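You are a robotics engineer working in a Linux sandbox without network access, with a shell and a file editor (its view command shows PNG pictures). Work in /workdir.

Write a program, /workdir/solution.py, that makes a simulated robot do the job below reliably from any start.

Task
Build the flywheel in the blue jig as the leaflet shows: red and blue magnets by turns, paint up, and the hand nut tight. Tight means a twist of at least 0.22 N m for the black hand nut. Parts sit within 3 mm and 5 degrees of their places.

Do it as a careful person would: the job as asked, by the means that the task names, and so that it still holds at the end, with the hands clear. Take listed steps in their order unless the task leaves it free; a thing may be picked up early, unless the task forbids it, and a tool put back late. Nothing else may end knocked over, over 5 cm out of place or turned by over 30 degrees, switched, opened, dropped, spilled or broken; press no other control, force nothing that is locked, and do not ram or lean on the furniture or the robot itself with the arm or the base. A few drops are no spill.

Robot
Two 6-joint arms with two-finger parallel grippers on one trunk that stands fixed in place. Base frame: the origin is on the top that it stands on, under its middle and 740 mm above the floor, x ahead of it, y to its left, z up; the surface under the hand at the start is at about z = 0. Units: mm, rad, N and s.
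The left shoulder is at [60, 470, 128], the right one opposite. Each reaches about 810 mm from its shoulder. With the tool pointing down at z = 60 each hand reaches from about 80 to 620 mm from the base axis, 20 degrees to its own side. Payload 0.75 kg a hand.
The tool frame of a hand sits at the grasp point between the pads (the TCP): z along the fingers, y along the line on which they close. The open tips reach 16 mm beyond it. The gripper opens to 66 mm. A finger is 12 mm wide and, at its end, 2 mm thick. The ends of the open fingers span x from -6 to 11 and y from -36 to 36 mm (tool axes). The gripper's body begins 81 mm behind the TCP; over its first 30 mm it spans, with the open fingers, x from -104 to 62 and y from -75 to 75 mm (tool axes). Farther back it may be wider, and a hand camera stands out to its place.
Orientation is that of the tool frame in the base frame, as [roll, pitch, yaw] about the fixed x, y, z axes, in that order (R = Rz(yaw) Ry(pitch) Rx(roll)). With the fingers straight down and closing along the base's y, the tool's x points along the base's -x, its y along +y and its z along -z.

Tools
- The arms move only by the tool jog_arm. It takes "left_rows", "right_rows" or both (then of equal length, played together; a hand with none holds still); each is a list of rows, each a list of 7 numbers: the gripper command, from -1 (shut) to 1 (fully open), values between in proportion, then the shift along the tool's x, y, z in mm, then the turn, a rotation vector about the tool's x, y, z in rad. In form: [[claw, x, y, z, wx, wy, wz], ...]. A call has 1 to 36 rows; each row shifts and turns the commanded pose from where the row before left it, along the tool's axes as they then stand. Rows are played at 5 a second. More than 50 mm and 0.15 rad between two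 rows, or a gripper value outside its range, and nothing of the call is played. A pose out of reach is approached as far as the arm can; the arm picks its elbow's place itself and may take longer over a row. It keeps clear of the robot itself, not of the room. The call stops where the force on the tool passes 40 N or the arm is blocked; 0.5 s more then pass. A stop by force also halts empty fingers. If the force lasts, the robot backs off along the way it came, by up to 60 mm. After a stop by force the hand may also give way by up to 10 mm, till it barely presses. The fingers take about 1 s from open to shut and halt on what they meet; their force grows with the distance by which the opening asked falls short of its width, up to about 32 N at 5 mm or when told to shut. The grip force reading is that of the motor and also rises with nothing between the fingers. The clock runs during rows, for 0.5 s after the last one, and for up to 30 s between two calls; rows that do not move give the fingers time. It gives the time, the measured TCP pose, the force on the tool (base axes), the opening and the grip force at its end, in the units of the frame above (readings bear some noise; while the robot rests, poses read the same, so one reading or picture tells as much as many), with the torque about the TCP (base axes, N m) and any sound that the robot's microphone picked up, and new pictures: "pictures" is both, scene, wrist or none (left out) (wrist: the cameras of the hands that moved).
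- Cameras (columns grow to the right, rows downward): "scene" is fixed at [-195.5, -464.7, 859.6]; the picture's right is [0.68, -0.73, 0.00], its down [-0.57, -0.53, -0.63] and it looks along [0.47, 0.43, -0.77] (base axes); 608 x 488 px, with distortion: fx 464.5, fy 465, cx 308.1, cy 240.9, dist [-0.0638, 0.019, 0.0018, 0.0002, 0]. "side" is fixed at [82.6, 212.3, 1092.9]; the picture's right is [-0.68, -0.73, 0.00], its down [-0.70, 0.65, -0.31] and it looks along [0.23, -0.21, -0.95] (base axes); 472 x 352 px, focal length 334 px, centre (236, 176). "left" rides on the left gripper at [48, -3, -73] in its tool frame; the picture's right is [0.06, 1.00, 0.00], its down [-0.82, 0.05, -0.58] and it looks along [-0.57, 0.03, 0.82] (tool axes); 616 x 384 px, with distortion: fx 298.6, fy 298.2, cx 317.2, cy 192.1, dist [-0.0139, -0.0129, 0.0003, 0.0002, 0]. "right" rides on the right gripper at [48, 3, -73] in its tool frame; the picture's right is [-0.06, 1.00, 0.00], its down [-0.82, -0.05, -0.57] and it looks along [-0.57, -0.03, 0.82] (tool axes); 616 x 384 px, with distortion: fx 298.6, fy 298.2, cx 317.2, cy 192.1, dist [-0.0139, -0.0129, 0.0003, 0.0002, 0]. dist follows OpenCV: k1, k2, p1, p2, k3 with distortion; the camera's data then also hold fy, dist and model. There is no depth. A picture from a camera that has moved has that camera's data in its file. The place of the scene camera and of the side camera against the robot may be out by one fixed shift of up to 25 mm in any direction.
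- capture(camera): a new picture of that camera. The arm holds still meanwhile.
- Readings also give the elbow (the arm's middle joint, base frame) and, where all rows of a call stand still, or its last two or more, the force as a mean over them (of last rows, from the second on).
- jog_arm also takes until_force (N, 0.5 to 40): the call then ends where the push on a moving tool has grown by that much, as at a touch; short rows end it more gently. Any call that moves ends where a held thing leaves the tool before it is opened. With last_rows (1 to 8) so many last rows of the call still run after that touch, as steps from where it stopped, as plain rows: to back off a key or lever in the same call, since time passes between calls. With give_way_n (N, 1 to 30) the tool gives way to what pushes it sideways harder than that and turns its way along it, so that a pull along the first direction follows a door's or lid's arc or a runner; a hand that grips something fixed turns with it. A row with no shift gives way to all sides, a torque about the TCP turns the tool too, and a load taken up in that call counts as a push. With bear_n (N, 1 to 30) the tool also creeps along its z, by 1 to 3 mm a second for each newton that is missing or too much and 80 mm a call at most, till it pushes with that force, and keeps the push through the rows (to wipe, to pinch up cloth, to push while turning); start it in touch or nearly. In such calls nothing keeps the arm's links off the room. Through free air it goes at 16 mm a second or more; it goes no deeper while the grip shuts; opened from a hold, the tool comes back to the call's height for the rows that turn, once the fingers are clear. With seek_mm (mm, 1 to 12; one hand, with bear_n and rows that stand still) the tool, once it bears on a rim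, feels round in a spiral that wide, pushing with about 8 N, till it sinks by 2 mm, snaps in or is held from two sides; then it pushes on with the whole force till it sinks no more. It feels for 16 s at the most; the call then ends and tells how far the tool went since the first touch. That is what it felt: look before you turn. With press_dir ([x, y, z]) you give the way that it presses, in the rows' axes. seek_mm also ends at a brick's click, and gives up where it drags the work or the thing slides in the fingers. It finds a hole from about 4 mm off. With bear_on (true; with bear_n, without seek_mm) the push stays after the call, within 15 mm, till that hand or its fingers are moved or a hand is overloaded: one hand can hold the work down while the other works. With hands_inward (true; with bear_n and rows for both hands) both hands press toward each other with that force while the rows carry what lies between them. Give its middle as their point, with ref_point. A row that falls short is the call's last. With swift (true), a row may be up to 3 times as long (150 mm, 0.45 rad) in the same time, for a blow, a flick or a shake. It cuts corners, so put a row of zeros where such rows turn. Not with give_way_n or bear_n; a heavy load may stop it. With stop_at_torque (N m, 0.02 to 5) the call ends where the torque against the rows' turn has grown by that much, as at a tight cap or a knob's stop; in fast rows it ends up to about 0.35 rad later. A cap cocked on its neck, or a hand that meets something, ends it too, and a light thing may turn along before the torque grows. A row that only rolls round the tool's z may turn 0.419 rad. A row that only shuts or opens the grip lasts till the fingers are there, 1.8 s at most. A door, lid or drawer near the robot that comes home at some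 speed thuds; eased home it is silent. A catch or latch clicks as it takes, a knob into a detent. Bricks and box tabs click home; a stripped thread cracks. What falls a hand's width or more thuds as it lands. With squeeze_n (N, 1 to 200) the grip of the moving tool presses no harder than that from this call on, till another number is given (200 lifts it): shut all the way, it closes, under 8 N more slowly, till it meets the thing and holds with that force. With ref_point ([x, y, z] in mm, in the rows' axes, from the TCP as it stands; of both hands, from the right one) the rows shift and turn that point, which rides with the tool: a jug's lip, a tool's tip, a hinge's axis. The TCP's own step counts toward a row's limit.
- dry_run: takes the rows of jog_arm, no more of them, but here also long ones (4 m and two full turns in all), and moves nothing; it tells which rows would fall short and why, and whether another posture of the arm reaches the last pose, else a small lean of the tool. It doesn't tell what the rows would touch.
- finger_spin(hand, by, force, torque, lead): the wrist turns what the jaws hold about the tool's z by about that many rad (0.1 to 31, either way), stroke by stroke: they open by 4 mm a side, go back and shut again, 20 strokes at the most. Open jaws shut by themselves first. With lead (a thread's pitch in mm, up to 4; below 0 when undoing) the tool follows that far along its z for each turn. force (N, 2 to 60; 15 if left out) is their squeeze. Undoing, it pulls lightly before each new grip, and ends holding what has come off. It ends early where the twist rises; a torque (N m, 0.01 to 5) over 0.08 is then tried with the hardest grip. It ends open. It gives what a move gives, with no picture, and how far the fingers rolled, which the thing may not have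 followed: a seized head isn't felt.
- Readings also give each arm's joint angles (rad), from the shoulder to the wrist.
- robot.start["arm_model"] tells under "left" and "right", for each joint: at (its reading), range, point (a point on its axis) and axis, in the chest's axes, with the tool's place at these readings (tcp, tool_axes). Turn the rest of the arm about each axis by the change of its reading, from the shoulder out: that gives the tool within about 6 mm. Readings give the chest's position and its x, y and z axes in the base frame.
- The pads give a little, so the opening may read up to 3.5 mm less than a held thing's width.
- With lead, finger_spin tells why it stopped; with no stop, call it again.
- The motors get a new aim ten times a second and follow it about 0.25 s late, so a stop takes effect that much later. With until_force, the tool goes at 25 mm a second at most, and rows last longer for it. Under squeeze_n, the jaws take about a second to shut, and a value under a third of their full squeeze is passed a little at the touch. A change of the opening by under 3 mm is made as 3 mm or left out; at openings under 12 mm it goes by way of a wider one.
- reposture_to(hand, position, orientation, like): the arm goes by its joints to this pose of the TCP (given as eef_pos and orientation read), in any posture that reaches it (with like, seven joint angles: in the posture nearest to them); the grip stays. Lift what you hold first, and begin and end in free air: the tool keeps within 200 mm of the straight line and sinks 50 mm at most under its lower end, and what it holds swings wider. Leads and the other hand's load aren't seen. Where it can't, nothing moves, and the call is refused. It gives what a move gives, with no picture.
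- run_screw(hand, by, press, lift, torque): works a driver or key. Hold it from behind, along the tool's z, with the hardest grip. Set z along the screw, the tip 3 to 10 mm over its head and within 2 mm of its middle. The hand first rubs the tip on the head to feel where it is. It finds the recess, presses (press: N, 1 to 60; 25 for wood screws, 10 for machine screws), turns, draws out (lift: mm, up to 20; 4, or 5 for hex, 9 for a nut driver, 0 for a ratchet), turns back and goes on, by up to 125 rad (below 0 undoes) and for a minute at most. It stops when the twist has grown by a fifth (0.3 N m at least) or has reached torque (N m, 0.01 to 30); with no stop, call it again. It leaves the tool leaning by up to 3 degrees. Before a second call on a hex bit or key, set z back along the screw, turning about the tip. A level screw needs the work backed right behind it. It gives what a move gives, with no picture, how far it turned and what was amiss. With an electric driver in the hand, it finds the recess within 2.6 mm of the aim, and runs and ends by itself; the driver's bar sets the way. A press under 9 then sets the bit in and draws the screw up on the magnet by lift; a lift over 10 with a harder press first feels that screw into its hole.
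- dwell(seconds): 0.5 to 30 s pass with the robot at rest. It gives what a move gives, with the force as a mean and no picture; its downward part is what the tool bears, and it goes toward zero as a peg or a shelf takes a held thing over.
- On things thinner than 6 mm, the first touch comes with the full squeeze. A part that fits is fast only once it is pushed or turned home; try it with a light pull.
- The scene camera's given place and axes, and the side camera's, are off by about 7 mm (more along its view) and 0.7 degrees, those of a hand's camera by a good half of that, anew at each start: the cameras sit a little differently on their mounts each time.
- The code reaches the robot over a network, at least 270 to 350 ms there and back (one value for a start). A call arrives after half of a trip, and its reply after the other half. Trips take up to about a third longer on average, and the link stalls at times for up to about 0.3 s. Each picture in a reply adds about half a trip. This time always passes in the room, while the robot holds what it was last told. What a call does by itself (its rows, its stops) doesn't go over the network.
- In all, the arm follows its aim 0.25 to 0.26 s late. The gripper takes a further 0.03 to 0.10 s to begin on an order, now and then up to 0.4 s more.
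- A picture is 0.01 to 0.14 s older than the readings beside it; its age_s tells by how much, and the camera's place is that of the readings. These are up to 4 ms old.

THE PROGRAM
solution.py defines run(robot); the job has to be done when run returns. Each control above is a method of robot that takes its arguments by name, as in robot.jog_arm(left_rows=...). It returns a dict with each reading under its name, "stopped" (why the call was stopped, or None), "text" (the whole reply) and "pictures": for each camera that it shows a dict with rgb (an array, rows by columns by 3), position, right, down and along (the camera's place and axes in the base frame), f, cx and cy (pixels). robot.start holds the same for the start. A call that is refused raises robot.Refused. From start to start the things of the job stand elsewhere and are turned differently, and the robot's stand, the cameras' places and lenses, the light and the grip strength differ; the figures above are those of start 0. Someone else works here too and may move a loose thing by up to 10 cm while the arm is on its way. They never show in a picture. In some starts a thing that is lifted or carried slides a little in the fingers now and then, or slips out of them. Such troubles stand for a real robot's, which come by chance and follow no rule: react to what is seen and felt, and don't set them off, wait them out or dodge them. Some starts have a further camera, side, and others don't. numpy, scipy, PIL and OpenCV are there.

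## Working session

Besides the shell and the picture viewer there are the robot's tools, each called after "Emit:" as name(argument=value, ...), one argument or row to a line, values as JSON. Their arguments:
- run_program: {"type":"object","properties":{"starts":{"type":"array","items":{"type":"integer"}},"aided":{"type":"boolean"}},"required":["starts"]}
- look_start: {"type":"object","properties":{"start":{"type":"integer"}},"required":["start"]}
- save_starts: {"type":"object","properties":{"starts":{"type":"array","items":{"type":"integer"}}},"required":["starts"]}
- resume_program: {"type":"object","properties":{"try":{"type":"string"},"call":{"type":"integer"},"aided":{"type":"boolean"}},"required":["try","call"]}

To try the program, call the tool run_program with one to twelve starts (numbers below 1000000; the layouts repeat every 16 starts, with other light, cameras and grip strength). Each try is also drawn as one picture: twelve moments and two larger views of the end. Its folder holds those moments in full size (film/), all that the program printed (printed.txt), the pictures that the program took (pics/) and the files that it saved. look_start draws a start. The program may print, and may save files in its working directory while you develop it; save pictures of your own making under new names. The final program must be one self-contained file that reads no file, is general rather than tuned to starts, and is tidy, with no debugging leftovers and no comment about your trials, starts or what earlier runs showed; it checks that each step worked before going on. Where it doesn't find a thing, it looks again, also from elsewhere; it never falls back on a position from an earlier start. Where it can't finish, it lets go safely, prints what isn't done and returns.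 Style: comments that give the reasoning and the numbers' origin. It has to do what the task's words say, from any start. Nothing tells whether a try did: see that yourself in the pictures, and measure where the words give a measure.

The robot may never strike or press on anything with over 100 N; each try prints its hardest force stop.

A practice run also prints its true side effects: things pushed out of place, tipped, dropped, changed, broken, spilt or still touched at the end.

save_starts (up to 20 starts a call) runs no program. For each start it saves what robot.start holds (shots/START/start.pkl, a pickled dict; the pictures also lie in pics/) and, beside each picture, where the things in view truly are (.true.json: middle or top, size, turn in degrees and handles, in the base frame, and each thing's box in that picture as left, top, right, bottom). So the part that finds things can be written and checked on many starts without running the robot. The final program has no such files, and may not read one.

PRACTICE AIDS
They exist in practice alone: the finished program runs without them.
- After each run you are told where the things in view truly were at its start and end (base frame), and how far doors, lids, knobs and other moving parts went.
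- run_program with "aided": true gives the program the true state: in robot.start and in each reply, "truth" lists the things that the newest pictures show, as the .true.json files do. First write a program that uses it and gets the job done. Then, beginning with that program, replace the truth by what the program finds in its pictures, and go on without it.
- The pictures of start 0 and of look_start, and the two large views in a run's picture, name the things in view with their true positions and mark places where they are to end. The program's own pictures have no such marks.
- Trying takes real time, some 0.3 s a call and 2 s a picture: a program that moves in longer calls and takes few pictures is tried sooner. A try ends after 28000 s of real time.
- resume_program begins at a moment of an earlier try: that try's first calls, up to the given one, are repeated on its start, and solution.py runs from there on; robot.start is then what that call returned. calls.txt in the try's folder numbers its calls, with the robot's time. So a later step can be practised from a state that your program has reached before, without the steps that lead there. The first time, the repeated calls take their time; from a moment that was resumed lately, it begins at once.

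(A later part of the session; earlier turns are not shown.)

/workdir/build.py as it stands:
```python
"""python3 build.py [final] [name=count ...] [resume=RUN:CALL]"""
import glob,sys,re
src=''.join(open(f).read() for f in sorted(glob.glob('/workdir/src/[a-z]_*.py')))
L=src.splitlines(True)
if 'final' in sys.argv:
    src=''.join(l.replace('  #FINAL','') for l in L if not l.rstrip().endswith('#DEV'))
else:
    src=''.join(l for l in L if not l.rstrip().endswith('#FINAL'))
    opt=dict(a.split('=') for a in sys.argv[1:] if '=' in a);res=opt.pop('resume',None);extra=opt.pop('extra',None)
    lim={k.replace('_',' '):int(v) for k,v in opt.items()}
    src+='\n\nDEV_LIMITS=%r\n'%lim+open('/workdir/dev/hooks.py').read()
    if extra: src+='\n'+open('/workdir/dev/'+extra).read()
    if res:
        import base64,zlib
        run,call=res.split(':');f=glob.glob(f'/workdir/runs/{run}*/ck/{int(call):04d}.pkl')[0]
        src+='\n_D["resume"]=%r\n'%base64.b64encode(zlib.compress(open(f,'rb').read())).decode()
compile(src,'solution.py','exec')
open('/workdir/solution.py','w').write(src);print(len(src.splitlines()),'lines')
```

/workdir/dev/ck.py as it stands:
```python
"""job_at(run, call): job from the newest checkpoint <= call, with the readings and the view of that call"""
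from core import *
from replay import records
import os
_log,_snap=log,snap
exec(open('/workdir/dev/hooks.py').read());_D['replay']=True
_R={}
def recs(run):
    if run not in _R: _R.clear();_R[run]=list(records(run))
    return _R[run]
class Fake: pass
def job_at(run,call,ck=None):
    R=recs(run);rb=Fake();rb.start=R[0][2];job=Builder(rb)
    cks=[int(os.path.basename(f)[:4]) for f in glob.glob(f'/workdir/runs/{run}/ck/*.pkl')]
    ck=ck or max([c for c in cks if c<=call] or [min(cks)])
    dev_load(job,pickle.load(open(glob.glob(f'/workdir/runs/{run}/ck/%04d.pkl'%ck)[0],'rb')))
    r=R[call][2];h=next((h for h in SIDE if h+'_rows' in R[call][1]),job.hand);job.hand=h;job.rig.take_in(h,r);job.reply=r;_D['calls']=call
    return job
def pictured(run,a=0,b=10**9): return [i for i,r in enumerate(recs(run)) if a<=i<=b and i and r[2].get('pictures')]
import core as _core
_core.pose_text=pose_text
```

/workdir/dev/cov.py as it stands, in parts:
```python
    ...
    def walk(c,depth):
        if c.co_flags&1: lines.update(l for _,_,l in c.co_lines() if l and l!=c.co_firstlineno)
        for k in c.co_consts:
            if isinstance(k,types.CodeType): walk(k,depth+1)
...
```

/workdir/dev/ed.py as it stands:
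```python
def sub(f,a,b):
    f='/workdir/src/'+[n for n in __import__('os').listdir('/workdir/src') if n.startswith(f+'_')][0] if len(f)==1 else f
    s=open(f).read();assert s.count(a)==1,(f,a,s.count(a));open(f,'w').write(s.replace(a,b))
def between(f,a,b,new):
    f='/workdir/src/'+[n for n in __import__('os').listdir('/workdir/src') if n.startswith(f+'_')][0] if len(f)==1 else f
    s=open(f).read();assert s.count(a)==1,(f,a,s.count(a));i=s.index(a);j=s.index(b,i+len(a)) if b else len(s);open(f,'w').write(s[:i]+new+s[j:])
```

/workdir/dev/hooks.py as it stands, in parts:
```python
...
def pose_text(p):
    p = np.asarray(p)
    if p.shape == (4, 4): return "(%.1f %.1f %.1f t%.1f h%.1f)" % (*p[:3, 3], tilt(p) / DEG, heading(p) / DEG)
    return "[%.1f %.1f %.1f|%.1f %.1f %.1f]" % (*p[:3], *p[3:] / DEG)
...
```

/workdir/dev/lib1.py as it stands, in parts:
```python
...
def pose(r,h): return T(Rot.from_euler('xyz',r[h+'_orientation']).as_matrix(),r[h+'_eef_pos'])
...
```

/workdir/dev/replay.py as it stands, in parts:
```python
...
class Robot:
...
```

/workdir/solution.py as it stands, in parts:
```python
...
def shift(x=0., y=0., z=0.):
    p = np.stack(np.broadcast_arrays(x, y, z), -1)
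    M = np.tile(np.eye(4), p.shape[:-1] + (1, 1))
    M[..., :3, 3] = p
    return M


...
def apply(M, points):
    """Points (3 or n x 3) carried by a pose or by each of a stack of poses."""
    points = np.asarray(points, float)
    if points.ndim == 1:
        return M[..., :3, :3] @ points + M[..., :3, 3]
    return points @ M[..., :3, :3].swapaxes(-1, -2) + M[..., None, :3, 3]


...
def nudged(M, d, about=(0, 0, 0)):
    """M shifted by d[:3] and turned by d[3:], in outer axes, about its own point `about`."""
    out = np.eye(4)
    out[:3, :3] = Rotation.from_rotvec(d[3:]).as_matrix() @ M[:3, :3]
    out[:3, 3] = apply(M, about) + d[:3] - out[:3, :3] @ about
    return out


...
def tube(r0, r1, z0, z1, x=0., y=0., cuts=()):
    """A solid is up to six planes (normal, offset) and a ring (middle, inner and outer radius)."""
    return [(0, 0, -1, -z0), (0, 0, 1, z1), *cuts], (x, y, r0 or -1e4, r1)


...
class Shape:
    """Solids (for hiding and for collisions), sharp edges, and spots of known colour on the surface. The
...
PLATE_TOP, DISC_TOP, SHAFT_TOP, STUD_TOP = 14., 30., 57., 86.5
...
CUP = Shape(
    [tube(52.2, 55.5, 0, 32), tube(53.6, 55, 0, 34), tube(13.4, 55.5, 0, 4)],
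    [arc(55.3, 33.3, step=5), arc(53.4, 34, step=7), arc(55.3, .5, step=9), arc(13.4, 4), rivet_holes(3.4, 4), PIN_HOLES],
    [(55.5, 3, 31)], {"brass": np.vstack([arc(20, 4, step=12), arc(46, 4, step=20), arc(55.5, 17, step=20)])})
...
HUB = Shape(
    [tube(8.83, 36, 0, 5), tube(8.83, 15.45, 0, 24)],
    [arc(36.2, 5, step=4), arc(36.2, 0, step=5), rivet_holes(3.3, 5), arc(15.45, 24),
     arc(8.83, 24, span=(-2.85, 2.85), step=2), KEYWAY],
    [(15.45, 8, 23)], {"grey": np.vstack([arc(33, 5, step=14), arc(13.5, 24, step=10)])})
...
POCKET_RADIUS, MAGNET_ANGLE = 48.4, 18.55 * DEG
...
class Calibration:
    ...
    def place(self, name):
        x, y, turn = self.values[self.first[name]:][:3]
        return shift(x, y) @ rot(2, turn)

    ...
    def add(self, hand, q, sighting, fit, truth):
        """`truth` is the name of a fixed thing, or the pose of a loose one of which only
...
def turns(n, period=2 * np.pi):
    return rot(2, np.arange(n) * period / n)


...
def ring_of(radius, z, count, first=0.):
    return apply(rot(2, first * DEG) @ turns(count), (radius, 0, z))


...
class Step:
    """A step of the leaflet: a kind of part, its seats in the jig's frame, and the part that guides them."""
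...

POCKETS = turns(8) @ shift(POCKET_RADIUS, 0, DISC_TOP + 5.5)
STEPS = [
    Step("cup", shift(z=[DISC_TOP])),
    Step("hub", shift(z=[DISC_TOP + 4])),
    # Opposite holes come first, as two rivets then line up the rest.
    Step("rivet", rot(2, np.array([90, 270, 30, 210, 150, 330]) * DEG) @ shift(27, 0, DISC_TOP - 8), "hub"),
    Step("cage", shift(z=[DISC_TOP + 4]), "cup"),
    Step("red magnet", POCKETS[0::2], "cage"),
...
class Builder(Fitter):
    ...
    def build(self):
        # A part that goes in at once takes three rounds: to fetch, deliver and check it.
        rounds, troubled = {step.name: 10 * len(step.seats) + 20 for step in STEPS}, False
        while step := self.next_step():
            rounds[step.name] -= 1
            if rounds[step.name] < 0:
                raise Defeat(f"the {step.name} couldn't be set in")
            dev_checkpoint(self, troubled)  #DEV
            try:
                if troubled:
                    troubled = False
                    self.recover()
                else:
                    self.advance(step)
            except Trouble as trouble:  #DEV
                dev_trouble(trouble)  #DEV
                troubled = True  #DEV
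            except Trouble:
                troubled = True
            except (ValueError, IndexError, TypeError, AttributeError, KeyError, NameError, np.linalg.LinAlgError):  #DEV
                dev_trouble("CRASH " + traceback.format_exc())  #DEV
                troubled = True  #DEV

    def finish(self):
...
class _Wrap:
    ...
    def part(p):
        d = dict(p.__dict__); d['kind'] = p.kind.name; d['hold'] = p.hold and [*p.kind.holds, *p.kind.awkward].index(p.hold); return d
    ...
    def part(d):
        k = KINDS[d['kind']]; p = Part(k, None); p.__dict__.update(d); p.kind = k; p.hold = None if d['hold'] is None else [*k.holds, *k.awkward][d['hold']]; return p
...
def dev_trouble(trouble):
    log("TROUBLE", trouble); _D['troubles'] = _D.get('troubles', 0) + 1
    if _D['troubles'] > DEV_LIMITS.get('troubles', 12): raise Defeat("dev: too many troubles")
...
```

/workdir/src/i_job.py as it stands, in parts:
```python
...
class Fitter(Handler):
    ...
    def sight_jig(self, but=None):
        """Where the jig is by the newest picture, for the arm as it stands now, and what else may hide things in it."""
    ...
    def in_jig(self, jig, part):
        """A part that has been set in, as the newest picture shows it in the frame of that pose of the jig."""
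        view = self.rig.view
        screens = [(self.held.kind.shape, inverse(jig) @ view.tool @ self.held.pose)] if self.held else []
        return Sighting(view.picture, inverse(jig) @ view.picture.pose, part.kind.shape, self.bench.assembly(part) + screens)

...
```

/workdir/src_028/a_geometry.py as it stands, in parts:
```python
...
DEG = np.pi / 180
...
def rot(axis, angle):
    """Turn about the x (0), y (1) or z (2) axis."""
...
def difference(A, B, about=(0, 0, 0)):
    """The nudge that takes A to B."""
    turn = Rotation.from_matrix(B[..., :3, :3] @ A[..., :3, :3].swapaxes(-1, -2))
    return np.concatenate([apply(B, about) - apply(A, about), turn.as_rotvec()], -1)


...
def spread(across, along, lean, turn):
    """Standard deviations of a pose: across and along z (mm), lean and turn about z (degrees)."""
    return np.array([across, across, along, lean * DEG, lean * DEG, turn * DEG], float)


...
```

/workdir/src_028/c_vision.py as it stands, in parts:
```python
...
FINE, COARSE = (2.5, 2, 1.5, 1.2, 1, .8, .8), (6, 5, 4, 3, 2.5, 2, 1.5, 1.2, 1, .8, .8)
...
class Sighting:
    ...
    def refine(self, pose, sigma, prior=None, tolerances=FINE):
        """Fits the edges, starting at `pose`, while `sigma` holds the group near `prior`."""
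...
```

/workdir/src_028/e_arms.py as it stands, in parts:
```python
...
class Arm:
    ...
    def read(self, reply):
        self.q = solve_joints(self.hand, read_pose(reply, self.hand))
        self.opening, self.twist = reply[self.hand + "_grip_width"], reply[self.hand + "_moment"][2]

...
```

```bash
cd /workdir/dev && export OMP_NUM_THREADS=1 && cat > barfit.py <<'E'
from ck import *
import re
for r in sorted(glob.glob('/workdir/runs/02[59]_start*')):
    run=r.split('/')[-1]
    if 'flywheel is built' not in open(r+'/printed.txt').read(): continue
    L=open(r+'/out.txt').read().splitlines();chk=[l for l in L if 'check seated' in l];n=int(chk[-1].split()[0])
    job=job_at(run,n);b=job.bench;nut=b.seated[-1];bar=next(p for p in b.seated if p.kind.name=='bar')
    jig=job.sight_jig(nut);s=job.in_jig(jig,bar)
    f=max((s.refine(rot(2,a*DEG)@bar.pose,spread(.5,.5,.3,3),tolerances=COARSE[3:]) for a in (-6,-3,0,3,6)),key=lambda f:f.evidence)
    print(run,'before',pose_text(difference(bar.seat,bar.pose)),'after',pose_text(difference(bar.seat,f.pose)),'%.2f'%f.support)
E
python3 barfit.py 2>&1 | grep start
```

```text
025_start192 before [0.3 -0.7 0.0|0.0 0.0 -0.3] after [0.6 -0.5 -0.1|0.0 0.2 -1.4] 0.70
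025_start193 before [-0.2 0.2 0.0|0.0 0.0 -0.1] after [0.1 0.4 -0.3|-0.2 0.0 -1.4] 0.86
025_start197 before [0.8 -0.3 0.0|0.0 0.0 0.0] after [0.6 -0.3 -0.2|-0.1 -0.1 -1.5] 0.79
025_start198 before [0.3 0.0 0.0|0.0 0.0 -0.5] after [0.4 -0.0 -0.3|-0.2 -0.0 -1.4] 0.75
025_start199 before [0.6 -0.5 0.0|0.0 0.0 0.4] after [0.6 -0.2 -0.1|0.2 -0.0 -1.2] 0.79
025_start201 before [0.6 -0.4 0.0|0.0 0.0 -0.4] after [0.7 -0.6 -0.4|-0.0 0.2 -2.0] 0.78
025_start205 before [0.1 0.2 0.0|0.0 0.0 -0.2] after [0.2 0.3 -0.1|-0.0 0.2 -1.8] 0.83
025_start206 before [-0.1 -0.5 0.0|0.0 0.0 -0.0] after [0.3 -0.4 -0.2|-0.1 0.3 -1.3] 0.71
029_start208 before [0.6 0.2 0.0|0.0 0.0 0.1] after [0.8 0.3 -0.2|0.0 0.2 -1.5] 0.84
029_start209 before [-0.6 0.7 0.0|0.0 0.0 -0.1] after [-0.4 0.6 -0.2|-0.1 -0.2 -0.9] 0.73
029_start210 before [-0.8 -0.1 0.0|0.0 0.0 -0.1] after [-0.5 -0.1 0.1|-0.0 -0.0 -1.8] 0.82
029_start211 before [0.0 -0.2 0.0|0.0 0.0 -0.1] after [0.2 -0.3 0.1|-0.0 0.0 -0.6] 0.85
029_start212 before [0.6 -0.3 0.0|0.0 0.0 -0.6] after [0.9 -0.4 -0.1|-0.1 0.2 -1.5] 0.83
029_start213 before [-0.0 0.5 0.0|0.0 0.0 0.1] after [-0.0 0.6 -0.3|-0.0 0.2 -1.0] 0.87
029_start214 before [0.3 0.1 0.0|0.0 0.0 -0.1] after [0.7 0.3 -0.2|0.0 0.2 -1.5] 0.77
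029_start215 before [0.5 -0.5 0.0|0.0 0.0 -0.1] after [0.4 -0.6 -0.3|-0.2 -0.1 -1.5] 0.73
029_start216 before [0.1 0.4 0.0|0.0 0.0 -0.1] after [0.2 0.2 -0.4|-0.1 0.2 -1.7] 0.82
029_start218 before [-0.3 0.0 0.0|0.0 0.0 0.2] after [-0.0 -0.2 -0.1|-0.1 -0.1 -1.2] 0.65
029_start219 before [-0.0 0.0 0.0|0.0 0.0 -0.3] after [0.4 0.0 -0.1|-0.2 -0.1 -1.5] 0.81
```

```bash
cd /workdir/dev && export OMP_NUM_THREADS=1 && python3 - <<'E'
from ed import *
sub('f','''POCKETS = turns(8) @ shift(POCKET_RADIUS, 0, DISC_TOP + 5.5)
''','''# Tightening the nut drags the cage and the magnets round by half a degree, so they are set in that much ahead.
AHEAD = rot(2, .5 * DEG)
POCKETS = AHEAD @ turns(8) @ shift(POCKET_RADIUS, 0, DISC_TOP + 5.5)
''')
sub('f','''Step("cage", shift(z=[DISC_TOP + 4]), "cup"),''','''Step("cage", shift(z=[DISC_TOP + 4]) @ AHEAD, "cup"),''')
sub('i','''            except Trouble:
                troubled = True
            except (ValueError, IndexError, TypeError, AttributeError, KeyError, NameError, np.linalg.LinAlgError):  #DEV
                dev_trouble("CRASH " + traceback.format_exc())  #DEV
                troubled = True  #DEV
''','''            except (ValueError, IndexError, TypeError, AttributeError, KeyError, NameError):  #DEV
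                dev_trouble("CRASH " + traceback.format_exc())  #DEV
                troubled = True  #DEV
            except (Trouble, ValueError, IndexError):  # the last two from a fit that had no edges to go by
                troubled = True
''')
E
cd .. && python3 build.py final && awk 'length>135{print FILENAME": "FNR": "length}' solution.py; python3 -m pyflakes solution.py 2>&1 | head; grep -n -E "log\(|snap\(|dev_|DEV|traceback|print\(" solution.py; sed -n 1,95p solution.py
```

```text
2774 lines
solution.py: 354: 152
solution.py: 1247: 136
solution.py: 2761: 136
python3.13: No module named pyflakes
1923:        costs = (self.posture_cost(hand, tools, [0]) + 5 * np.log(distances / distance) + lean_cost(tools) / 4
2770:        print("The flywheel is built and the nut is tight.")
2772:        print(f"Not done, because {trouble}. Not in place: {builder.missing()}.")
"""Builds the flywheel in the blue jig.

The arms are soft and their readings are degrees off, while the parts fit with
under half a millimetre of play. So everything is measured with the hand
cameras, by fitting edge models of the parts, and the same fits calibrate the
arms as the work goes on. Each part is found, looked at, gripped, measured in
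the fingers, set in, and checked in its seat before the next is begun.

Units are mm and rad. A pose is a 4 x 4 matrix; most functions take stacks.
"""
from contextlib import contextmanager, suppress
from copy import copy
from dataclasses import dataclass, replace
from functools import cached_property
from itertools import islice

import cv2
import numpy as np
from scipy.linalg import block_diag
from scipy.spatial.transform import Rotation

DEG = np.pi / 180
UP = np.array([0., 0., 1.])


# ---------------------------------------------------------------- geometry

def rot(axis, angle):
    """Turn about the x (0), y (1) or z (2) axis."""
    angle = np.asarray(angle, float)
    M = np.tile(np.eye(4), angle.shape + (1, 1))
    i, j = (axis + 1) % 3, (axis + 2) % 3
    M[..., i, i] = M[..., j, j] = np.cos(angle)
    M[..., j, i] = np.sin(angle)
    M[..., i, j] = -M[..., j, i]
    return M


def shift(x=0., y=0., z=0.):
    p = np.stack(np.broadcast_arrays(x, y, z), -1)
    M = np.tile(np.eye(4), p.shape[:-1] + (1, 1))
    M[..., :3, 3] = p
    return M


def inverse(M):
    out = M.copy()
    out[..., :3, :3] = M[..., :3, :3].swapaxes(-1, -2)
    out[..., :3, 3:] = -out[..., :3, :3] @ M[..., :3, 3:]
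    return out


def apply(M, points):
    """Points (3 or n x 3) carried by a pose or by each of a stack of poses."""
    points = np.asarray(points, float)
    if points.ndim == 1:
        return M[..., :3, :3] @ points + M[..., :3, 3]
    return points @ M[..., :3, :3].swapaxes(-1, -2) + M[..., None, :3, 3]


def norm(v):
    return np.linalg.norm(v, axis=-1)


def unit(v):
    return v / (norm(v)[..., None] + 1e-12)


def nudged(M, d, about=(0, 0, 0)):
    """M shifted by d[:3] and turned by d[3:], in outer axes, about its own point `about`."""
    out = np.eye(4)
    out[:3, :3] = Rotation.from_rotvec(d[3:]).as_matrix() @ M[:3, :3]
    out[:3, 3] = apply(M, about) + d[:3] - out[:3, :3] @ about
    return out


def difference(A, B, about=(0, 0, 0)):
    """The nudge that takes A to B."""
    turn = Rotation.from_matrix(B[..., :3, :3] @ A[..., :3, :3].swapaxes(-1, -2))
    return np.concatenate([apply(B, about) - apply(A, about), turn.as_rotvec()], -1)


def tilt(M):
    return np.arccos(np.clip(M[..., 2, 2], -1, 1))


def heading(M):
    """Turn about the vertical of a pose that is roughly upright."""
    return np.arctan2(M[..., 1, 0] - M[..., 0, 1], M[..., 0, 0] + M[..., 1, 1])


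def wrapped(angle, period=2 * np.pi):
    return (angle + period / 2) % period - period / 2
```

```bash
cd /workdir && grep -v "#DEV" src/c_vision.py; grep -v "#DEV" src/d_calibration.py
```

```text
# ------------------------------------------------------------------ vision

DIRECTIONS = 8
# Hue (degrees: middle, half width), least saturation, and brightness (least, most) relative to the table.
COLOURS = {"red": (0, 11, .5, .15, 9), "orange": (22, 11, .6, .2, 9), "brass": (47, 14, .35, .2, 9),
           "green": (140, 30, .3, .12, 9), "blue": (218, 22, .27, .14, 9),
           "cream": (58, 25, .1, .6, 1.5), "black": (0, 360, -1, -1, .33), "grey": (0, 360, -1, .08, .72)}
# How far (px) from the model an edge is looked for, round by round.
FINE, COARSE = (2.5, 2, 1.5, 1.2, 1, .8, .8), (6, 5, 4, 3, 2.5, 2, 1.5, 1.2, 1, .8, .8)


def sample(image, uv):
    """The image's values at pixel positions of any shape, interpolated; 0 outside it."""
    flat = uv.reshape(-1, 2).astype(np.float32)
    rows = np.vstack([flat, np.zeros((256 - len(flat) % 256, 2), np.float32)]).reshape(-1, 256, 2)
    values = cv2.remap(image, rows, None, cv2.INTER_LINEAR).reshape(rows.shape[0] * 256, -1)
    return values[:len(flat)].reshape(uv.shape[:-1] + image.shape[2:])


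def step_up(value, at, width):
    return np.clip((value - at) / width + .5, 0, 1)


class Picture:
    """One picture with its lens, and what is worked out from it. `pose` is the camera's, and
    `free` marks the pixels that the fingers don't cover."""

    def __init__(self, data):
        self.rgb = data["rgb"]
        self.focal = np.array([data["f"], data.get("fy", data["f"])], float)
        self.centre = np.array([data["cx"], data["cy"]], float)
        self.lens = np.array(data.get("dist", np.zeros(5)), float)
        self.pose = shift(*data["position"])
        self.pose[:3, :3] = Rotation.from_matrix(np.array([data["right"], data["down"], data["along"]]).T).as_matrix()
        self.free = np.ones(self.rgb.shape[:2], np.uint8)
        self.maps = {}

    def forget(self):
        """Drops what is quickly worked out again, to save memory."""
        self.maps = {}
        for name in ("gradients", "hsv"):
            self.__dict__.pop(name, None)

    def pixels(self, points):
        """Where points given in the camera's frame show."""
        x = points[..., :2] / np.maximum(points[..., 2:], 1)
        r2, k = np.minimum((x * x).sum(-1, keepdims=True), 2.5), self.lens
        x = x * (1 + k[0] * r2 + k[1] * r2 * r2) + 2 * x[..., :1] * x[..., 1:] * k[[2, 3]] + (r2 + 2 * x * x) * k[[3, 2]]
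        return x * self.focal + self.centre

    def project(self, points):
        return self.pixels(apply(inverse(self.pose), points))

    def rays(self, uv):
        """Lines of sight in the camera's frame, scaled to depth 1."""
        x = ((np.asarray(uv, float) - self.centre) / self.focal).reshape(-1, 1, 2)
        x = cv2.undistortPoints(x, np.eye(3), self.lens).reshape(np.shape(uv))
        return np.concatenate([x, np.ones(x.shape[:-1] + (1,))], -1)

    def ground(self, uv, z):
        """Where the lines of sight through these pixels meet the height z."""
        rays = self.rays(uv) @ self.pose[:3, :3].T
        return self.pose[:3, 3] + rays * (z - self.pose[2, 3]) / np.minimum(rays[..., 2:], -1e-3)

    def inside(self, uv, border=3):
        return ((uv > border) & (uv < np.array(self.rgb.shape[1::-1]) - 1 - border)).all(-1)

    def sees(self, points):
        uv = self.project(points)
        return self.inside(uv) & (sample(self.free, uv) > 0)

    def cover(self, corners, mask=None, grow=2):
        """Clears the mask (by default `free`) over the convex body with these corners, given in the camera's frame."""
        corners = corners[corners[:, 2] > 8]
        if len(corners) > 2:
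            hull = cv2.convexHull(np.clip(self.pixels(corners), -5e3, 5e3).round().astype(np.int32))
            cv2.fillConvexPoly(self.free if mask is None else mask, hull, 0)
            cv2.polylines(self.free if mask is None else mask, [hull], True, 0, 2 * grow + 1)

    def beside(self, things):
        """The free pixels that show none of these things."""
        mask = self.free.copy()
        for shape, pose in things:
            self.cover(apply(inverse(self.pose) @ pose, shape.corners), mask, 3)
        return mask

    @cached_property
    def gradients(self):
        """Colour gradients (x, y) at a fine and a coarse scale. Shadows and stains are as steep
        at both, true edges only at the fine one."""
        image = self.rgb.astype(np.float32)
        blurred = [cv2.GaussianBlur(image, (0, 0), sigma) for sigma in (.6, 2.5)]
        return [[cv2.Sobel(b, -1, dx, 1 - dx, scale=1 / 8) for dx in (1, 0)] for b in blurred]

    @cached_property
    def faintest(self):
        """The gradient that counts as half an edge: a little over the grain of this camera."""
        grain = np.median(abs(self.gradients[0][0][::4, ::4] - self.gradients[1][0][::4, ::4]))
        return max(.7, 2.2 * grain)

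    @cached_property
    def edge_maps(self):
        """For each direction of the normal, how surely (0 to 255) a sharp edge runs within a pixel."""
        strengths = []
        x, y = np.meshgrid(np.arange(-3., 4), np.arange(-3., 4))
        mean = np.full((1, 3), 1 / 3)
        for a in np.arange(DIRECTIONS) * np.pi / DIRECTIONS:
            c, s = np.cos(a), np.sin(a)
            along = np.exp(-(x * c + y * s) ** 2 / .4 - (y * c - x * s) ** 2 / 4).astype(np.float32)
            fine, coarse = (cv2.addWeighted(gx, c, gy, s, 0) for gx, gy in self.gradients)
            fine = cv2.filter2D(fine, -1, along / along.sum())
            strengths.append([cv2.sqrt(cv2.transform(g * g, mean)) for g in (fine, coarse)])
        strongest = np.max([fine for fine, _ in strengths], 0) + 1e-3
        maps = []
        for fine, coarse in strengths:
            sharp = np.maximum(fine - coarse, 0) ** 2
            aligned = np.square(np.square(np.square(fine / strongest)))
            sure = 255 * aligned * sharp / (sharp + self.faintest ** 2)
            maps.append(cv2.GaussianBlur(cv2.dilate(sure, np.ones((3, 3))) * .6 + sure * .4, (0, 0), .6).astype(np.uint8))
        return np.array(maps)

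    def clear_edges(self, directions=slice(None)):
        """How clearly (0 to 1) an edge of these directions stands out of the grain, which gives weak ones everywhere."""
        return cv2.subtract(self.edge_maps[directions].max(0), 70) / np.float32(185)

    def clutter(self, mask):
        """How surely (0 to 185) each pixel of the mask lies among edges of all directions."""
        mask = cv2.erode(mask, np.ones((3, 3)))
        pairs = [self.clear_edges(slice(k, k + 2)) * mask for k in range(0, DIRECTIONS, 2)]
        near = np.sort([cv2.GaussianBlur(cv2.dilate(pair, np.ones((5, 5))), (0, 0), 3) for pair in pairs], 0)
        return 185 * near[:2].mean(0) * mask

    @cached_property
    def hsv(self):
        """Hue, saturation and brightness, with the table (the common pale colour) taken as white."""
        some = self.rgb[::6, ::6][self.free[::6, ::6] > 0].astype(np.float32)
        level = some.max(1)
        pale = some[(some.min(1) > .7 * level) & (level >= np.median(level))]
        white = np.median(pale, 0) if len(pale) > 30 else np.full(3, 170)
        return cv2.cvtColor(cv2.blur(self.rgb, (3, 3)).astype(np.float32) / white.astype(np.float32), cv2.COLOR_RGB2HSV)

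    def colour(self, name):
        """How surely (0 to 255) each pixel has that colour."""
        if name not in self.maps:
            middle, half, least, darkest, brightest = COLOURS[name]
            hue, saturation, value = cv2.split(self.hsv)
            sure = (step_up(-abs(wrapped(hue - middle, 360)), -half, 8) * step_up(saturation, least, .15)
                    * step_up(value, darkest, .08) * step_up(-value, -brightest, .15))
            if least < 0:  # the neutral tones; the colour of very dark pixels is mostly grain
                sure *= step_up(-saturation * value, -.13, .08)
            self.maps[name] = (255 * sure).astype(np.uint8)
        return self.maps[name]


class Sighting:
    """A rigid group of shapes in one picture.

    `camera` is the camera's pose in the frame in which poses are given (the table's, or the tool's
    for a held part). `members` are (shape, pose in the group) and `screens` (shape, pose) are things
    that may hide them. For a held part the fingers are among the screens, as some of it is in front."""

    def __init__(self, picture, camera, members, screens=(), held=False):
        self.picture, self.to_camera, self.eye = picture, inverse(camera), camera[:3, 3]
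        self.members = [(members, np.eye(4))] if isinstance(members, Shape) else members
        self.screens, self.held = screens, held
        self.middle = apply(self.members[0][1], self.members[0][0].middle)
        self.radius = self.members[0][0].radius

    def unhidden(self, pose, points):
        """Which of these points of the group show."""
        world = apply(pose, points)
        shown = np.ones(len(points), bool)
        for shape, place in [(s, pose @ p) for s, p in self.members] + list(self.screens):
            back = inverse(place)
            shown &= ~shape.hides(apply(back, world), apply(back, self.eye))
        return shown

    def edges(self, pose):
        eye = apply(inverse(pose), self.eye)
        edges = np.vstack([carried(p, s.outline(apply(inverse(p), eye))) for s, p in self.members])
        end_on = abs((unit(eye - edges[:, :3]) * edges[:, 3:]).sum(1)) > .97
        return edges[self.unhidden(pose, edges[:, :3]) & ~end_on]

    def spots(self, pose):
        found = []
        for shape, place in self.members:
            for colour, points in shape.spots.items():
                points = apply(place, points)
                found.append((colour, points[self.unhidden(pose, points)]))
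        return found

    def drawn(self, pose, edges):
        """Pixel positions and normals of edges."""
        M = self.to_camera @ pose
        uv = self.picture.pixels(apply(M, edges[:, :3]))
        along = unit(self.picture.pixels(apply(M, edges[:, :3] + .1 * edges[:, 3:])) - uv)
        return uv, along[:, ::-1] * (-1, 1)

    def usable(self, uv):
        return self.picture.inside(uv) & (self.held | (sample(self.picture.free, uv) > 0))

    def slide(self, pose, reach):
        """Slides the group's image by up to `reach` mm. Returns the best likeness (0 to 1) and the pose for it."""
        picture, M = self.picture, self.to_camera @ pose
        middle = apply(M, self.middle)
        r = int(np.clip(reach * picture.focal[0] / max(middle[2], 30), 1, 90))
        stride = 1 + r // 24
        uv, normals = self.drawn(pose, self.edges(pose))
        bins = np.round(np.arctan2(normals[:, 1], normals[:, 0]) * DIRECTIONS / np.pi).astype(int) % DIRECTIONS
        edge_terms = [(picture.edge_maps[k], uv[bins == k]) for k in range(DIRECTIONS)]
        colour_terms = [(picture.colour(c), picture.pixels(apply(M, p))) for c, p in self.spots(pose)]
        likeness = self.mean_of(edge_terms, r, stride)
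        if colour_terms:
            likeness = likeness * (.25 + .75 * self.mean_of(colour_terms, r, stride))
        row, column = np.unravel_index(likeness.argmax(), likeness.shape)
        ray = picture.rays(picture.pixels(middle) + stride * np.array([column, row]) - r)
        # A held part keeps its distance from the camera, a resting one its height.
        level = UP if self.held else self.to_camera[:3, 2]
        move = ray * (middle @ level) / (ray @ level + 1e-9) - middle
        return likeness.max(), shift(*self.to_camera[:3, :3].T @ move) @ pose

    def mean_of(self, terms, r, stride):
        """For each shift, the mean of the maps under their points. A point that can't be seen counts
        as a little against, so that a mere corner that happens to fit doesn't win."""
        height, width = self.picture.free.shape
        steps = np.arange(-r, r + 1, stride)
        (total, seen), count = np.zeros((2, len(steps), len(steps))), 0
        for image, uv in terms:
            count += len(uv)
            if len(uv):
                u, v = (np.clip(uv[:, i], -999, 1999).round().astype(int)[:, None] + steps for i in (0, 1))
                ok = ((v >= 2) & (v < height - 2))[:, :, None] & ((u >= 2) & (u < width - 2))[:, None, :]
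                index = np.clip(v, 0, height - 1)[:, :, None] * width + np.clip(u, 0, width - 1)[:, None, :]
                if not self.held:
                    ok &= self.picture.free.take(index) > 0
                total += (image.take(index) * ok).sum(0) / 255
                seen += ok.sum(0)
        return total / (.75 * seen + .25 * count + 1)

    def search(self, poses, reach, keep=1):
        """The likeliest of the poses, each slid into place, as (likeness, pose), best first.
        The look of a thing changes as it slides, so the better ones are drawn anew and slid again."""
        found = sorted((self.slide(pose, reach) for pose in poses), key=lambda f: -f[0])
        if reach > 4:
            found = sorted((self.slide(pose, 3) for _, pose in found[:max(keep, 8)]), key=lambda f: -f[0])
        return found[:keep]

    def match(self, uv, normals, tolerance):
        """For each model point, the way along its normal to the likeliest edge, and its weight (0 to 1)."""
        steps = np.arange(-1, 1.01, 1 / round(5 * max(tolerance, 1))) * 2.5 * max(tolerance, 1)
        at = uv[:, None] + normals[:, None] * steps[:, None]
        along = normals[:, None, ::-1] * (-1.2, 1.2)

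        def slope(gradient, points):
            return sample(gradient[0], points) * normals[:, None, :1] + sample(gradient[1], points) * normals[:, None, 1:]

        fine = norm(sum(slope(self.picture.gradients[0], at + k * along) for k in (-1, 0, 1))) / 3 ** 1.5
        coarse = norm(slope(self.picture.gradients[1], at)) / 3 ** .5
        before, peak, after = fine[:, :-2], fine[:, 1:-1], fine[:, 2:]
        between = np.clip(.5 * (before - after) / np.minimum(before - 2 * peak + after, -1e-6), -1, 1)
        offsets = steps[1:-1] + between * (steps[1] - steps[0])
        sharp = np.maximum(peak - coarse[:, 1:-1], 0) ** 2
        weights = ((peak >= before) & (peak > after)) * np.exp(-.5 * (offsets / tolerance) ** 2)
        weights *= sharp / (sharp + (1.5 * self.picture.faintest) ** 2)
        best = np.arange(len(uv)), weights.argmax(1)
        return offsets[best], weights[best]

    def refine(self, pose, sigma, prior=None, tolerances=FINE):
        """Fits the edges, starting at `pose`, while `sigma` holds the group near `prior`."""
        prior = pose if prior is None else prior
        fit, edges = Fit(pose), None
        for i, tolerance in enumerate(tolerances):
            if i % 3 == 0:
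                edges = self.edges(pose)
                shown = len(edges)
                edges = edges[self.usable(self.drawn(pose, edges)[0])]
            if len(edges) < 8:
                return Fit(pose)
            uv, normals = self.drawn(pose, edges)
            offsets, weights = self.match(uv, normals, tolerance)
            points = apply(pose, edges[:, :3])
            moved = self.picture.pixels(apply(self.to_camera, points + .01 * np.eye(3)[:, None]))
            by_shift = ((moved - uv) * normals).sum(-1).T / .01
            J = np.c_[by_shift, np.cross(points - apply(pose, self.middle), by_shift)]
            # Neighbouring points share their errors, so each counts as good to no better than the tolerance.
            weighted = J.T * weights / tolerance ** 2
            information, pull = weighted @ J, weighted @ offsets
            step = np.linalg.solve(information + np.diag(sigma ** -2.),
                                   pull + difference(pose, prior, self.middle) / sigma ** 2)
            pose = nudged(pose, step, self.middle)
            fit = Fit(pose, weights, len(edges) / shown, information, pull - information @ step)
        return fit

    def best(self, poses, reach, sigma, keep=3):
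        """The fit that the picture supports best, from the likeliest of these poses."""
        fits = [self.refine(pose, sigma, tolerances=COARSE[3:]) for _, pose in self.search(poses, reach, keep)]
        fit = max(fits, key=lambda f: f.evidence)
        fit.likeness = self.slide(fit.pose, .1)[0]
        return fit


class Fit:
    """A fitted pose; the share of the edges in view that were found (`support`), and the share of the
    edges that were in view (`seen`). `information` and `pull` keep what the picture alone says."""

    def __init__(self, pose, weights=np.zeros(1), seen=0., information=None, pull=None):
        self.pose, self.support, self.seen = pose, weights.mean(), seen
        self.evidence = (weights - .3).sum()  # an edge at a wrong place finds a weight of about 0.3
        self.information, self.pull, self.likeness = information, pull, 0.

    @property
    def mark(self):
        return self.likeness * self.support


# ------------------------------------------------------------- calibration

class Calibration:
    """The arms' true geometry and the places of the fixed things, from all fits so far.

    Each arm has an offset in every joint, a sag in the three that bear weight, a nudge of its
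    camera and a shift of its base. Each fixed thing has x, y and a turn."""

    OFFSETS, SAGS, CAMERA, BASE, SIZE = slice(0, 6), slice(6, 9), slice(9, 15), slice(15, 18), 18
    SAGGING = [1, 2, 4]
    # How large these may be: the tool is a few degrees off, mostly in the wrist; sags are per N m.
    SPREAD = np.r_[.015, .01, .012, .045, .03, .045, .0015, .004, .008, np.full(3, 5), np.full(3, .4 * DEG), 4, 4, 1]
    # What the model leaves unexplained in the place of a camera.
    LEFTOVER = spread(.5, .5, .15, .15)

    def __init__(self, mounts):
        self.nominal = mounts
        self.first = {hand: i * self.SIZE for i, hand in enumerate(mounts)}
        self.values, self.spreads = np.zeros(2 * self.SIZE), np.tile(self.SPREAD, 2)
        self.means = self.values.copy()
        self.covariance = np.diag(self.spreads ** 2)
        self.records = []

    def arm(self, hand):
        return self.values[self.first[hand]:][:self.SIZE]

    def mount(self, hand):
        return nudged(self.nominal[hand], self.arm(hand)[self.CAMERA])

    def errors(self, hand, q):
        """True less read joint angles."""
        errors = np.zeros(q.shape) + self.arm(hand)[self.OFFSETS]
        errors[..., self.SAGGING] += self.arm(hand)[self.SAGS] * weight_torques(hand, q)[..., self.SAGGING]
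        return errors

    def frames(self, hand, q):
        return shift(*self.arm(hand)[self.BASE]) @ joint_frames(hand, q + self.errors(hand, q))

    def tool(self, hand, q):
        """Where the tool truly is when the joints read q."""
        return self.frames(hand, q)[..., 5, :, :]

    def joints(self, hand, tool):
        """What the joints read when the tool truly is there."""
        q = solve_joints(hand, shift(*-self.arm(hand)[self.BASE]) @ tool)
        return q - self.errors(hand, q - self.errors(hand, q))

    def add_place(self, name, pose):
        self.first[name] = len(self.values)
        guess = [pose[0, 3], pose[1, 3], heading(pose)]
        self.values, self.means = np.r_[self.values, guess], np.r_[self.means, guess]
        self.spreads = np.r_[self.spreads, 25, 25, 3 * DEG]
        self.covariance = block_diag(self.covariance, np.diag(self.spreads[-3:] ** 2))

    def fix(self, name):
        """Keeps a thing where it now is, so that later fits can't shift the frame that all else is noted in."""
        i = self.first[name] + np.arange(3)
        self.means[i], self.spreads[i] = self.values[i], (.01, .01, 1e-4)
        self.solve()

    def place(self, name):
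        x, y, turn = self.values[self.first[name]:][:3]
        return shift(x, y) @ rot(2, turn)

    def add_fingers(self, hand, sighting, fit):
        """The fingers show where the camera sits on the tool. Their model is good to about 0.2 mm."""
        self.record(hand, None, sighting, fit, np.eye(4), np.diag(spread(.2, .2, .3, .3) ** 2))

    def add(self, hand, q, sighting, fit, truth):
        """`truth` is the name of a fixed thing, or the pose of a loose one of which only
        the height and the lean are known."""
        lever, ray = np.eye(6), apply(fit.pose, sighting.middle) - sighting.eye
        lever[:3, 3:] = np.cross(ray, np.eye(3))
        noise = lever @ np.diag(self.LEFTOVER ** 2) @ lever.T
        # Blur and shade make a thing look some 0.4 px larger or smaller, and so nearer or farther.
        noise[:3, :3] += np.outer(ray, ray) * (.4 * norm(ray) / sighting.picture.focal[0] / sighting.radius) ** 2
        if not isinstance(truth, str):
            noise += np.diag(spread(100, .2, .1, 60) ** 2)
        self.record(hand, q, sighting, fit, truth, noise)

    def record(self, hand, q, sighting, fit, truth, noise):
        softened = np.linalg.inv(np.eye(6) + fit.information @ noise)
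        information = softened @ fit.information
        aim = np.linalg.solve(information + 1e-6 * np.eye(6), softened @ fit.pull)
        self.records.append((hand, q, sighting.to_camera @ fit.pose, sighting.middle, truth, information, aim))

    def effects(self, hand, q, point, name=None):
        """The camera's pose, and how each value moves something seen at `point` (in the camera's
        frame) against the fixed thing of that name. With q None, all is in the tool's frame."""
        effects = np.zeros((len(self.values), 6))
        J, frames = effects[self.first[hand]:][:self.SIZE], None if q is None else self.frames(hand, q)
        tool = np.eye(4) if q is None else frames[5]
        camera = tool @ self.mount(hand)
        point, axes = apply(camera, point), tool[:3, :3].T
        J[self.CAMERA] = np.block([[axes, np.zeros((3, 3))], [np.cross(axes, point - camera[:3, 3]), axes]])
        if q is not None:
            axes = joint_axes(frames)
            J[self.OFFSETS] = np.c_[np.cross(axes, point - frames[:, :3, 3]), axes]
            J[self.SAGS] = J[self.SAGGING] * weight_torques(hand, q)[self.SAGGING, None]
            J[self.BASE, :3] = np.eye(3)
        if name:
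            effects[self.first[name] + np.arange(3), [0, 1, 5]] = -1
        return camera, effects.T

    def solve(self, rounds=1):
        """Gauss-Newton steps in which records that disagree with the rest count for less."""
        for _ in range(rounds):
            H = np.diag(self.spreads ** -2.)
            g = H @ (self.means - self.values)
            for hand, q, seen, middle, truth, information, aim in self.records:
                name = truth if isinstance(truth, str) else None
                camera, J = self.effects(hand, q, apply(seen, middle), name)
                miss = difference(camera @ seen, self.place(name) if name else truth, middle) - aim
                doubt = J @ self.covariance @ J.T
                surprise = miss @ np.linalg.solve(np.eye(6) + information @ doubt, information @ miss)
                weighted = J.T @ information / (1 + surprise / 20)
                H += weighted @ J
                g += weighted @ miss
            self.covariance = np.linalg.inv(H)
            self.values = self.values + self.covariance @ g

    def doubt(self, hand, q, point, name=None):
        """Standard deviations of the pose of something seen at `point` in the camera's frame."""
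        J = self.effects(hand, q, point, name)[1]
        return np.sqrt(np.diag(J @ self.covariance @ J.T))
```

```bash
cd /workdir && sed -n '354p;1247p;2761p' solution.py; grep -n "calibration.add(" solution.py; python3 - <<'E'
import ast,re
src=open('solution.py').read();T=ast.parse(src)
names=set()
for n in ast.walk(T):
    if isinstance(n,(ast.FunctionDef,ast.ClassDef)): names.add(n.name)
    if isinstance(n,ast.Name) and isinstance(n.ctx,ast.Store): names.add(n.id)
    if isinstance(n,ast.Attribute) and isinstance(n.ctx,ast.Store): names.add(n.attr)
    if isinstance(n,ast.alias): names.add(n.asname or n.name)
    if isinstance(n,ast.arg): names.add(n.arg)
print([n for n in sorted(names) if len(re.findall(r'\b'+n+r'\b',src))<2])
import builtins
undefined={n.id for n in ast.walk(T) if isinstance(n,ast.Name) and isinstance(n.ctx,ast.Load)}-names-set(dir(builtins));print(undefined)
E
cat dev/replay.py; head -30 dev/fuzz.py
```

```text
JIG.hollows = CUP.hollows = HUB.hollows = Shape([tube(0, 5.5, -9, 40, x, y) for x, y in apply(rot(2, np.arange(30, 360, 60) * DEG), (27, 0, 0))[:, :2]])
        poses = np.array([nudged(pose, np.r_[0, 0, 0, a * DEG * axis], self.shape.middle) for a in angles for axis in ring_of(1, 0, 8)])
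        counts = {step.name: len(step.seats) - sum(p.checked and p.kind.name == step.name for p in self.bench.seated) for step in STEPS}
1523:        self.calibration.add(view.hand, view.q, sighting, fit, name)
[]
{'trouble', 'refusal'}
"""replay.py RUN [upto]: runs the current sources against a run's recorded replies; keeps the job in `job`"""
import sys,glob,pickle,os,time
sys.path.insert(0,'/workdir/dev')
def records(run):
    f=open(glob.glob(f'/workdir/runs/{run}/replies.pkl')[0],'rb')
    while True:
        try: yield pickle.load(f)
        except EOFError: return
class Done(BaseException): pass
class Robot:
    class Refused(Exception): pass
    def __init__(s,run,upto): s.it=records(run);s.start=next(s.it)[2];s.n=0;s.upto=upto
    def __getattr__(s,name):
        def call(**kw):
            s.n+=1
            if s.n>s.upto: raise Done
            try: n,k,r=next(s.it)
            except StopIteration: raise Done
            if n!=name or sorted(k)!=sorted(kw): print('DIVERGED at',s.n,n,list(k),name,list(kw));raise Done
            return r
        return call
def replay(run,upto=10**9,own=False,out=sys.stdout,patch=None):
    g={'__name__':'sol'};import types;m=types.ModuleType('sol');sys.modules['sol']=m;g=m.__dict__
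    if own: exec(compile(open(f'/workdir/runs/{run}/solution.py').read(),f'/workdir/runs/{run}/solution.py','exec'),g)
    else:
        for f in sorted(glob.glob('/workdir/src/[a-z]_*.py')): exec(compile(''.join('\n' if l.rstrip().endswith('#FINAL') else l for l in open(f)),f,'exec'),g)
        src=open(f'/workdir/runs/{run}/solution.py').read();i=src.find('DEV_LIMITS=');exec(src[i:src.index('\n',i)] if i>0 else 'DEV_LIMITS={}',g)
        exec(open('/workdir/dev/hooks.py').read(),g)
    g['_D'].update(replay=True,out=out,dir='/tmp/replay',nosnap=out is None)
    B=g['Builder'];init=B.__init__
    def keep(s,r): g['job']=s;init(s,r)
    B.__init__=keep
    if patch: patch(g)
    try: g['run'](Robot(run,upto))
    except Done: pass
    return g
if __name__=='__main__': replay(sys.argv[1],int(sys.argv[2]) if len(sys.argv)>2 else 10**9,'own' in sys.argv)
"""fuzz.py SEED SECONDS: runs the job against a dummy robot with random outcomes, to find crashes"""
from plan2 import *
import traceback,random,collections
from replay import records
seed,T=int(sys.argv[1]),float(sys.argv[2]);rnd=random.Random(seed)
def dev_checkpoint(*a): pass
def dev_trouble(t): TR[str(t)]+=1
def log_parts(*a): pass
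TR=collections.Counter()
import core;core.__dict__.update(dev_checkpoint=dev_checkpoint,dev_trouble=dev_trouble,log_parts=log_parts,pose_text=pose_text)
PICS=[]
for i,(n,k,r) in enumerate(records('014_start8')):
    if i and r.get('pictures') and i%6==0: PICS.append(next(iter(r['pictures'].values())))
class Out(BaseException): pass
class Dummy:
    class Refused(Exception): pass
    def __init__(s,start): s.start=start;s.r={k:v for k,v in start.items() if k!='pictures'};s.n=0;s.cmd={h:read_pose(start,h) for h in SIDE}
    def jog_arm(s,pictures=None,stop_at_torque=None,**kw):
        s.n+=1
        if s.n>s.limit or time.time()>END: raise Out
        (k,rows),=kw.items();h=k[:-5];assert 1<=len(rows)<=36
        for row in rows:
            assert np.isfinite(row).all() and norm(np.array(row[1:4]))<=50 and (norm(np.array(row[4:]))<=.15 or norm(np.array(row[4:6]))==0 and abs(row[6])<.419),row
            s.cmd[h]=s.cmd[h]@nudged(np.eye(4),np.array(row[1:]))
        arm=job.rig.arms[h];q=solve_joints(h,s.cmd[h]);sag,play=arm.yielding(q);M=forward(h,q+sag-getattr(arm,'way',0)*play)
        r=dict(s.r);r[h+'_eef_pos']=M[:3,3];r[h+'_orientation']=Rotation.from_matrix(M[:3,:3]).as_euler('xyz');w=(rows[-1][0]+1)*33
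        if w==0:
            f=sys._getframe();hold=job.held and job.held.hold
            while f and not hold: hold=f.f_locals.get('hold') if f.f_code.co_name=='closes_on' else None;f=f.f_back
            w=hold.width-1 if hold and rnd.random()>BAD/2 else 0
```

```bash
cd /workdir/dev && export OMP_NUM_THREADS=1 && python3 - <<'E'
from ed import *
sub('d','''    def add(self, hand, q, sighting, fit, truth):
        """`truth` is the name of a fixed thing, or the pose of a loose one of which only
        the height and the lean are known."""
''','''    def add(self, hand, q, sighting, fit, name):
        """Takes in a fit of the fixed thing of that name."""
''')
sub('d','''        if not isinstance(truth, str):
            noise += np.diag(spread(100, .2, .1, 60) ** 2)
        self.record(hand, q, sighting, fit, truth, noise)

    def record(self, hand, q, sighting, fit, truth, noise):
''','''        self.record(hand, q, sighting, fit, name, noise)

    def record(self, hand, q, sighting, fit, place, noise):
        """`place` is where the fitted thing belongs: a fixed thing's name, or a pose."""
''')
sub('d','sighting.middle, truth, information, aim))','sighting.middle, place, information, aim))')
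sub('d','''middle, truth, information, aim in self.records:
                name = truth if isinstance(truth, str) else None''','''middle, place, information, aim in self.records:
                name = place if isinstance(place, str) else None''')
sub('d','self.place(name) if name else truth, middle)','self.place(name) if name else place, middle)')
sub('b','''JIG.hollows = CUP.hollows = HUB.hollows = Shape([tube(0, 5.5, -9, 40, x, y) for x, y in apply(rot(2, np.arange(30, 360, 60) * DEG), (27, 0, 0))[:, :2]])''',
'''JIG.hollows = CUP.hollows = HUB.hollows = Shape(
    [tube(0, 5.5, -9, 40, x, y) for x, y, _ in apply(rot(2, np.arange(30, 360, 60) * DEG), (27, 0, 0))])''')
sub('f','''        poses = np.array([nudged(pose, np.r_[0, 0, 0, a * DEG * axis], self.shape.middle) for a in angles for axis in ring_of(1, 0, 8)])''',
'''        poses = np.array([nudged(pose, np.r_[0, 0, 0, a * DEG * axis], self.shape.middle)
                          for a in angles for axis in ring_of(1, 0, 8)])''')
sub('i','''        counts = {step.name: len(step.seats) - sum(p.checked and p.kind.name == step.name for p in self.bench.seated) for step in STEPS}
''','''        done = [part.kind.name for part in self.bench.seated if part.checked]
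        counts = {step.name: len(step.seats) - done.count(step.name) for step in STEPS}
''')
E
cd .. && python3 build.py final && grep -n -i -E "truth|#.*(run |trial|start [0-9]|earlier)" solution.py; cd dev && cat > smoke.py <<'E'
"""the final file against a run's recorded replies"""
import sys,types,time
from replay import *
m=types.ModuleType('sol');sys.modules['sol']=m;exec(compile(open('/workdir/solution.py').read(),'solution.py','exec'),m.__dict__)
r=Robot(sys.argv[1],10**9)
try: m.run(r)
except Done: pass
print(sys.argv[1],'calls',r.n,'cpu',time.process_time())
E
nproc; (python3 smoke.py 029_start208 & python3 smoke.py 029_start211 & python3 smoke.py 029_start213 & wait) 2>&1 | tail
```

```text
2775 lines
1
The flywheel is built and the nut is tight.
029_start208 calls 402 cpu 114.287711234
The flywheel is built and the nut is tight.
029_start211 calls 443 cpu 121.217761509
The flywheel is built and the nut is tight.
029_start213 calls 462 cpu 122.999698784
```

```bash
cd /workdir && cp -r src src_030 && cp solution.py final_030.py
```

```text
(no output)
```

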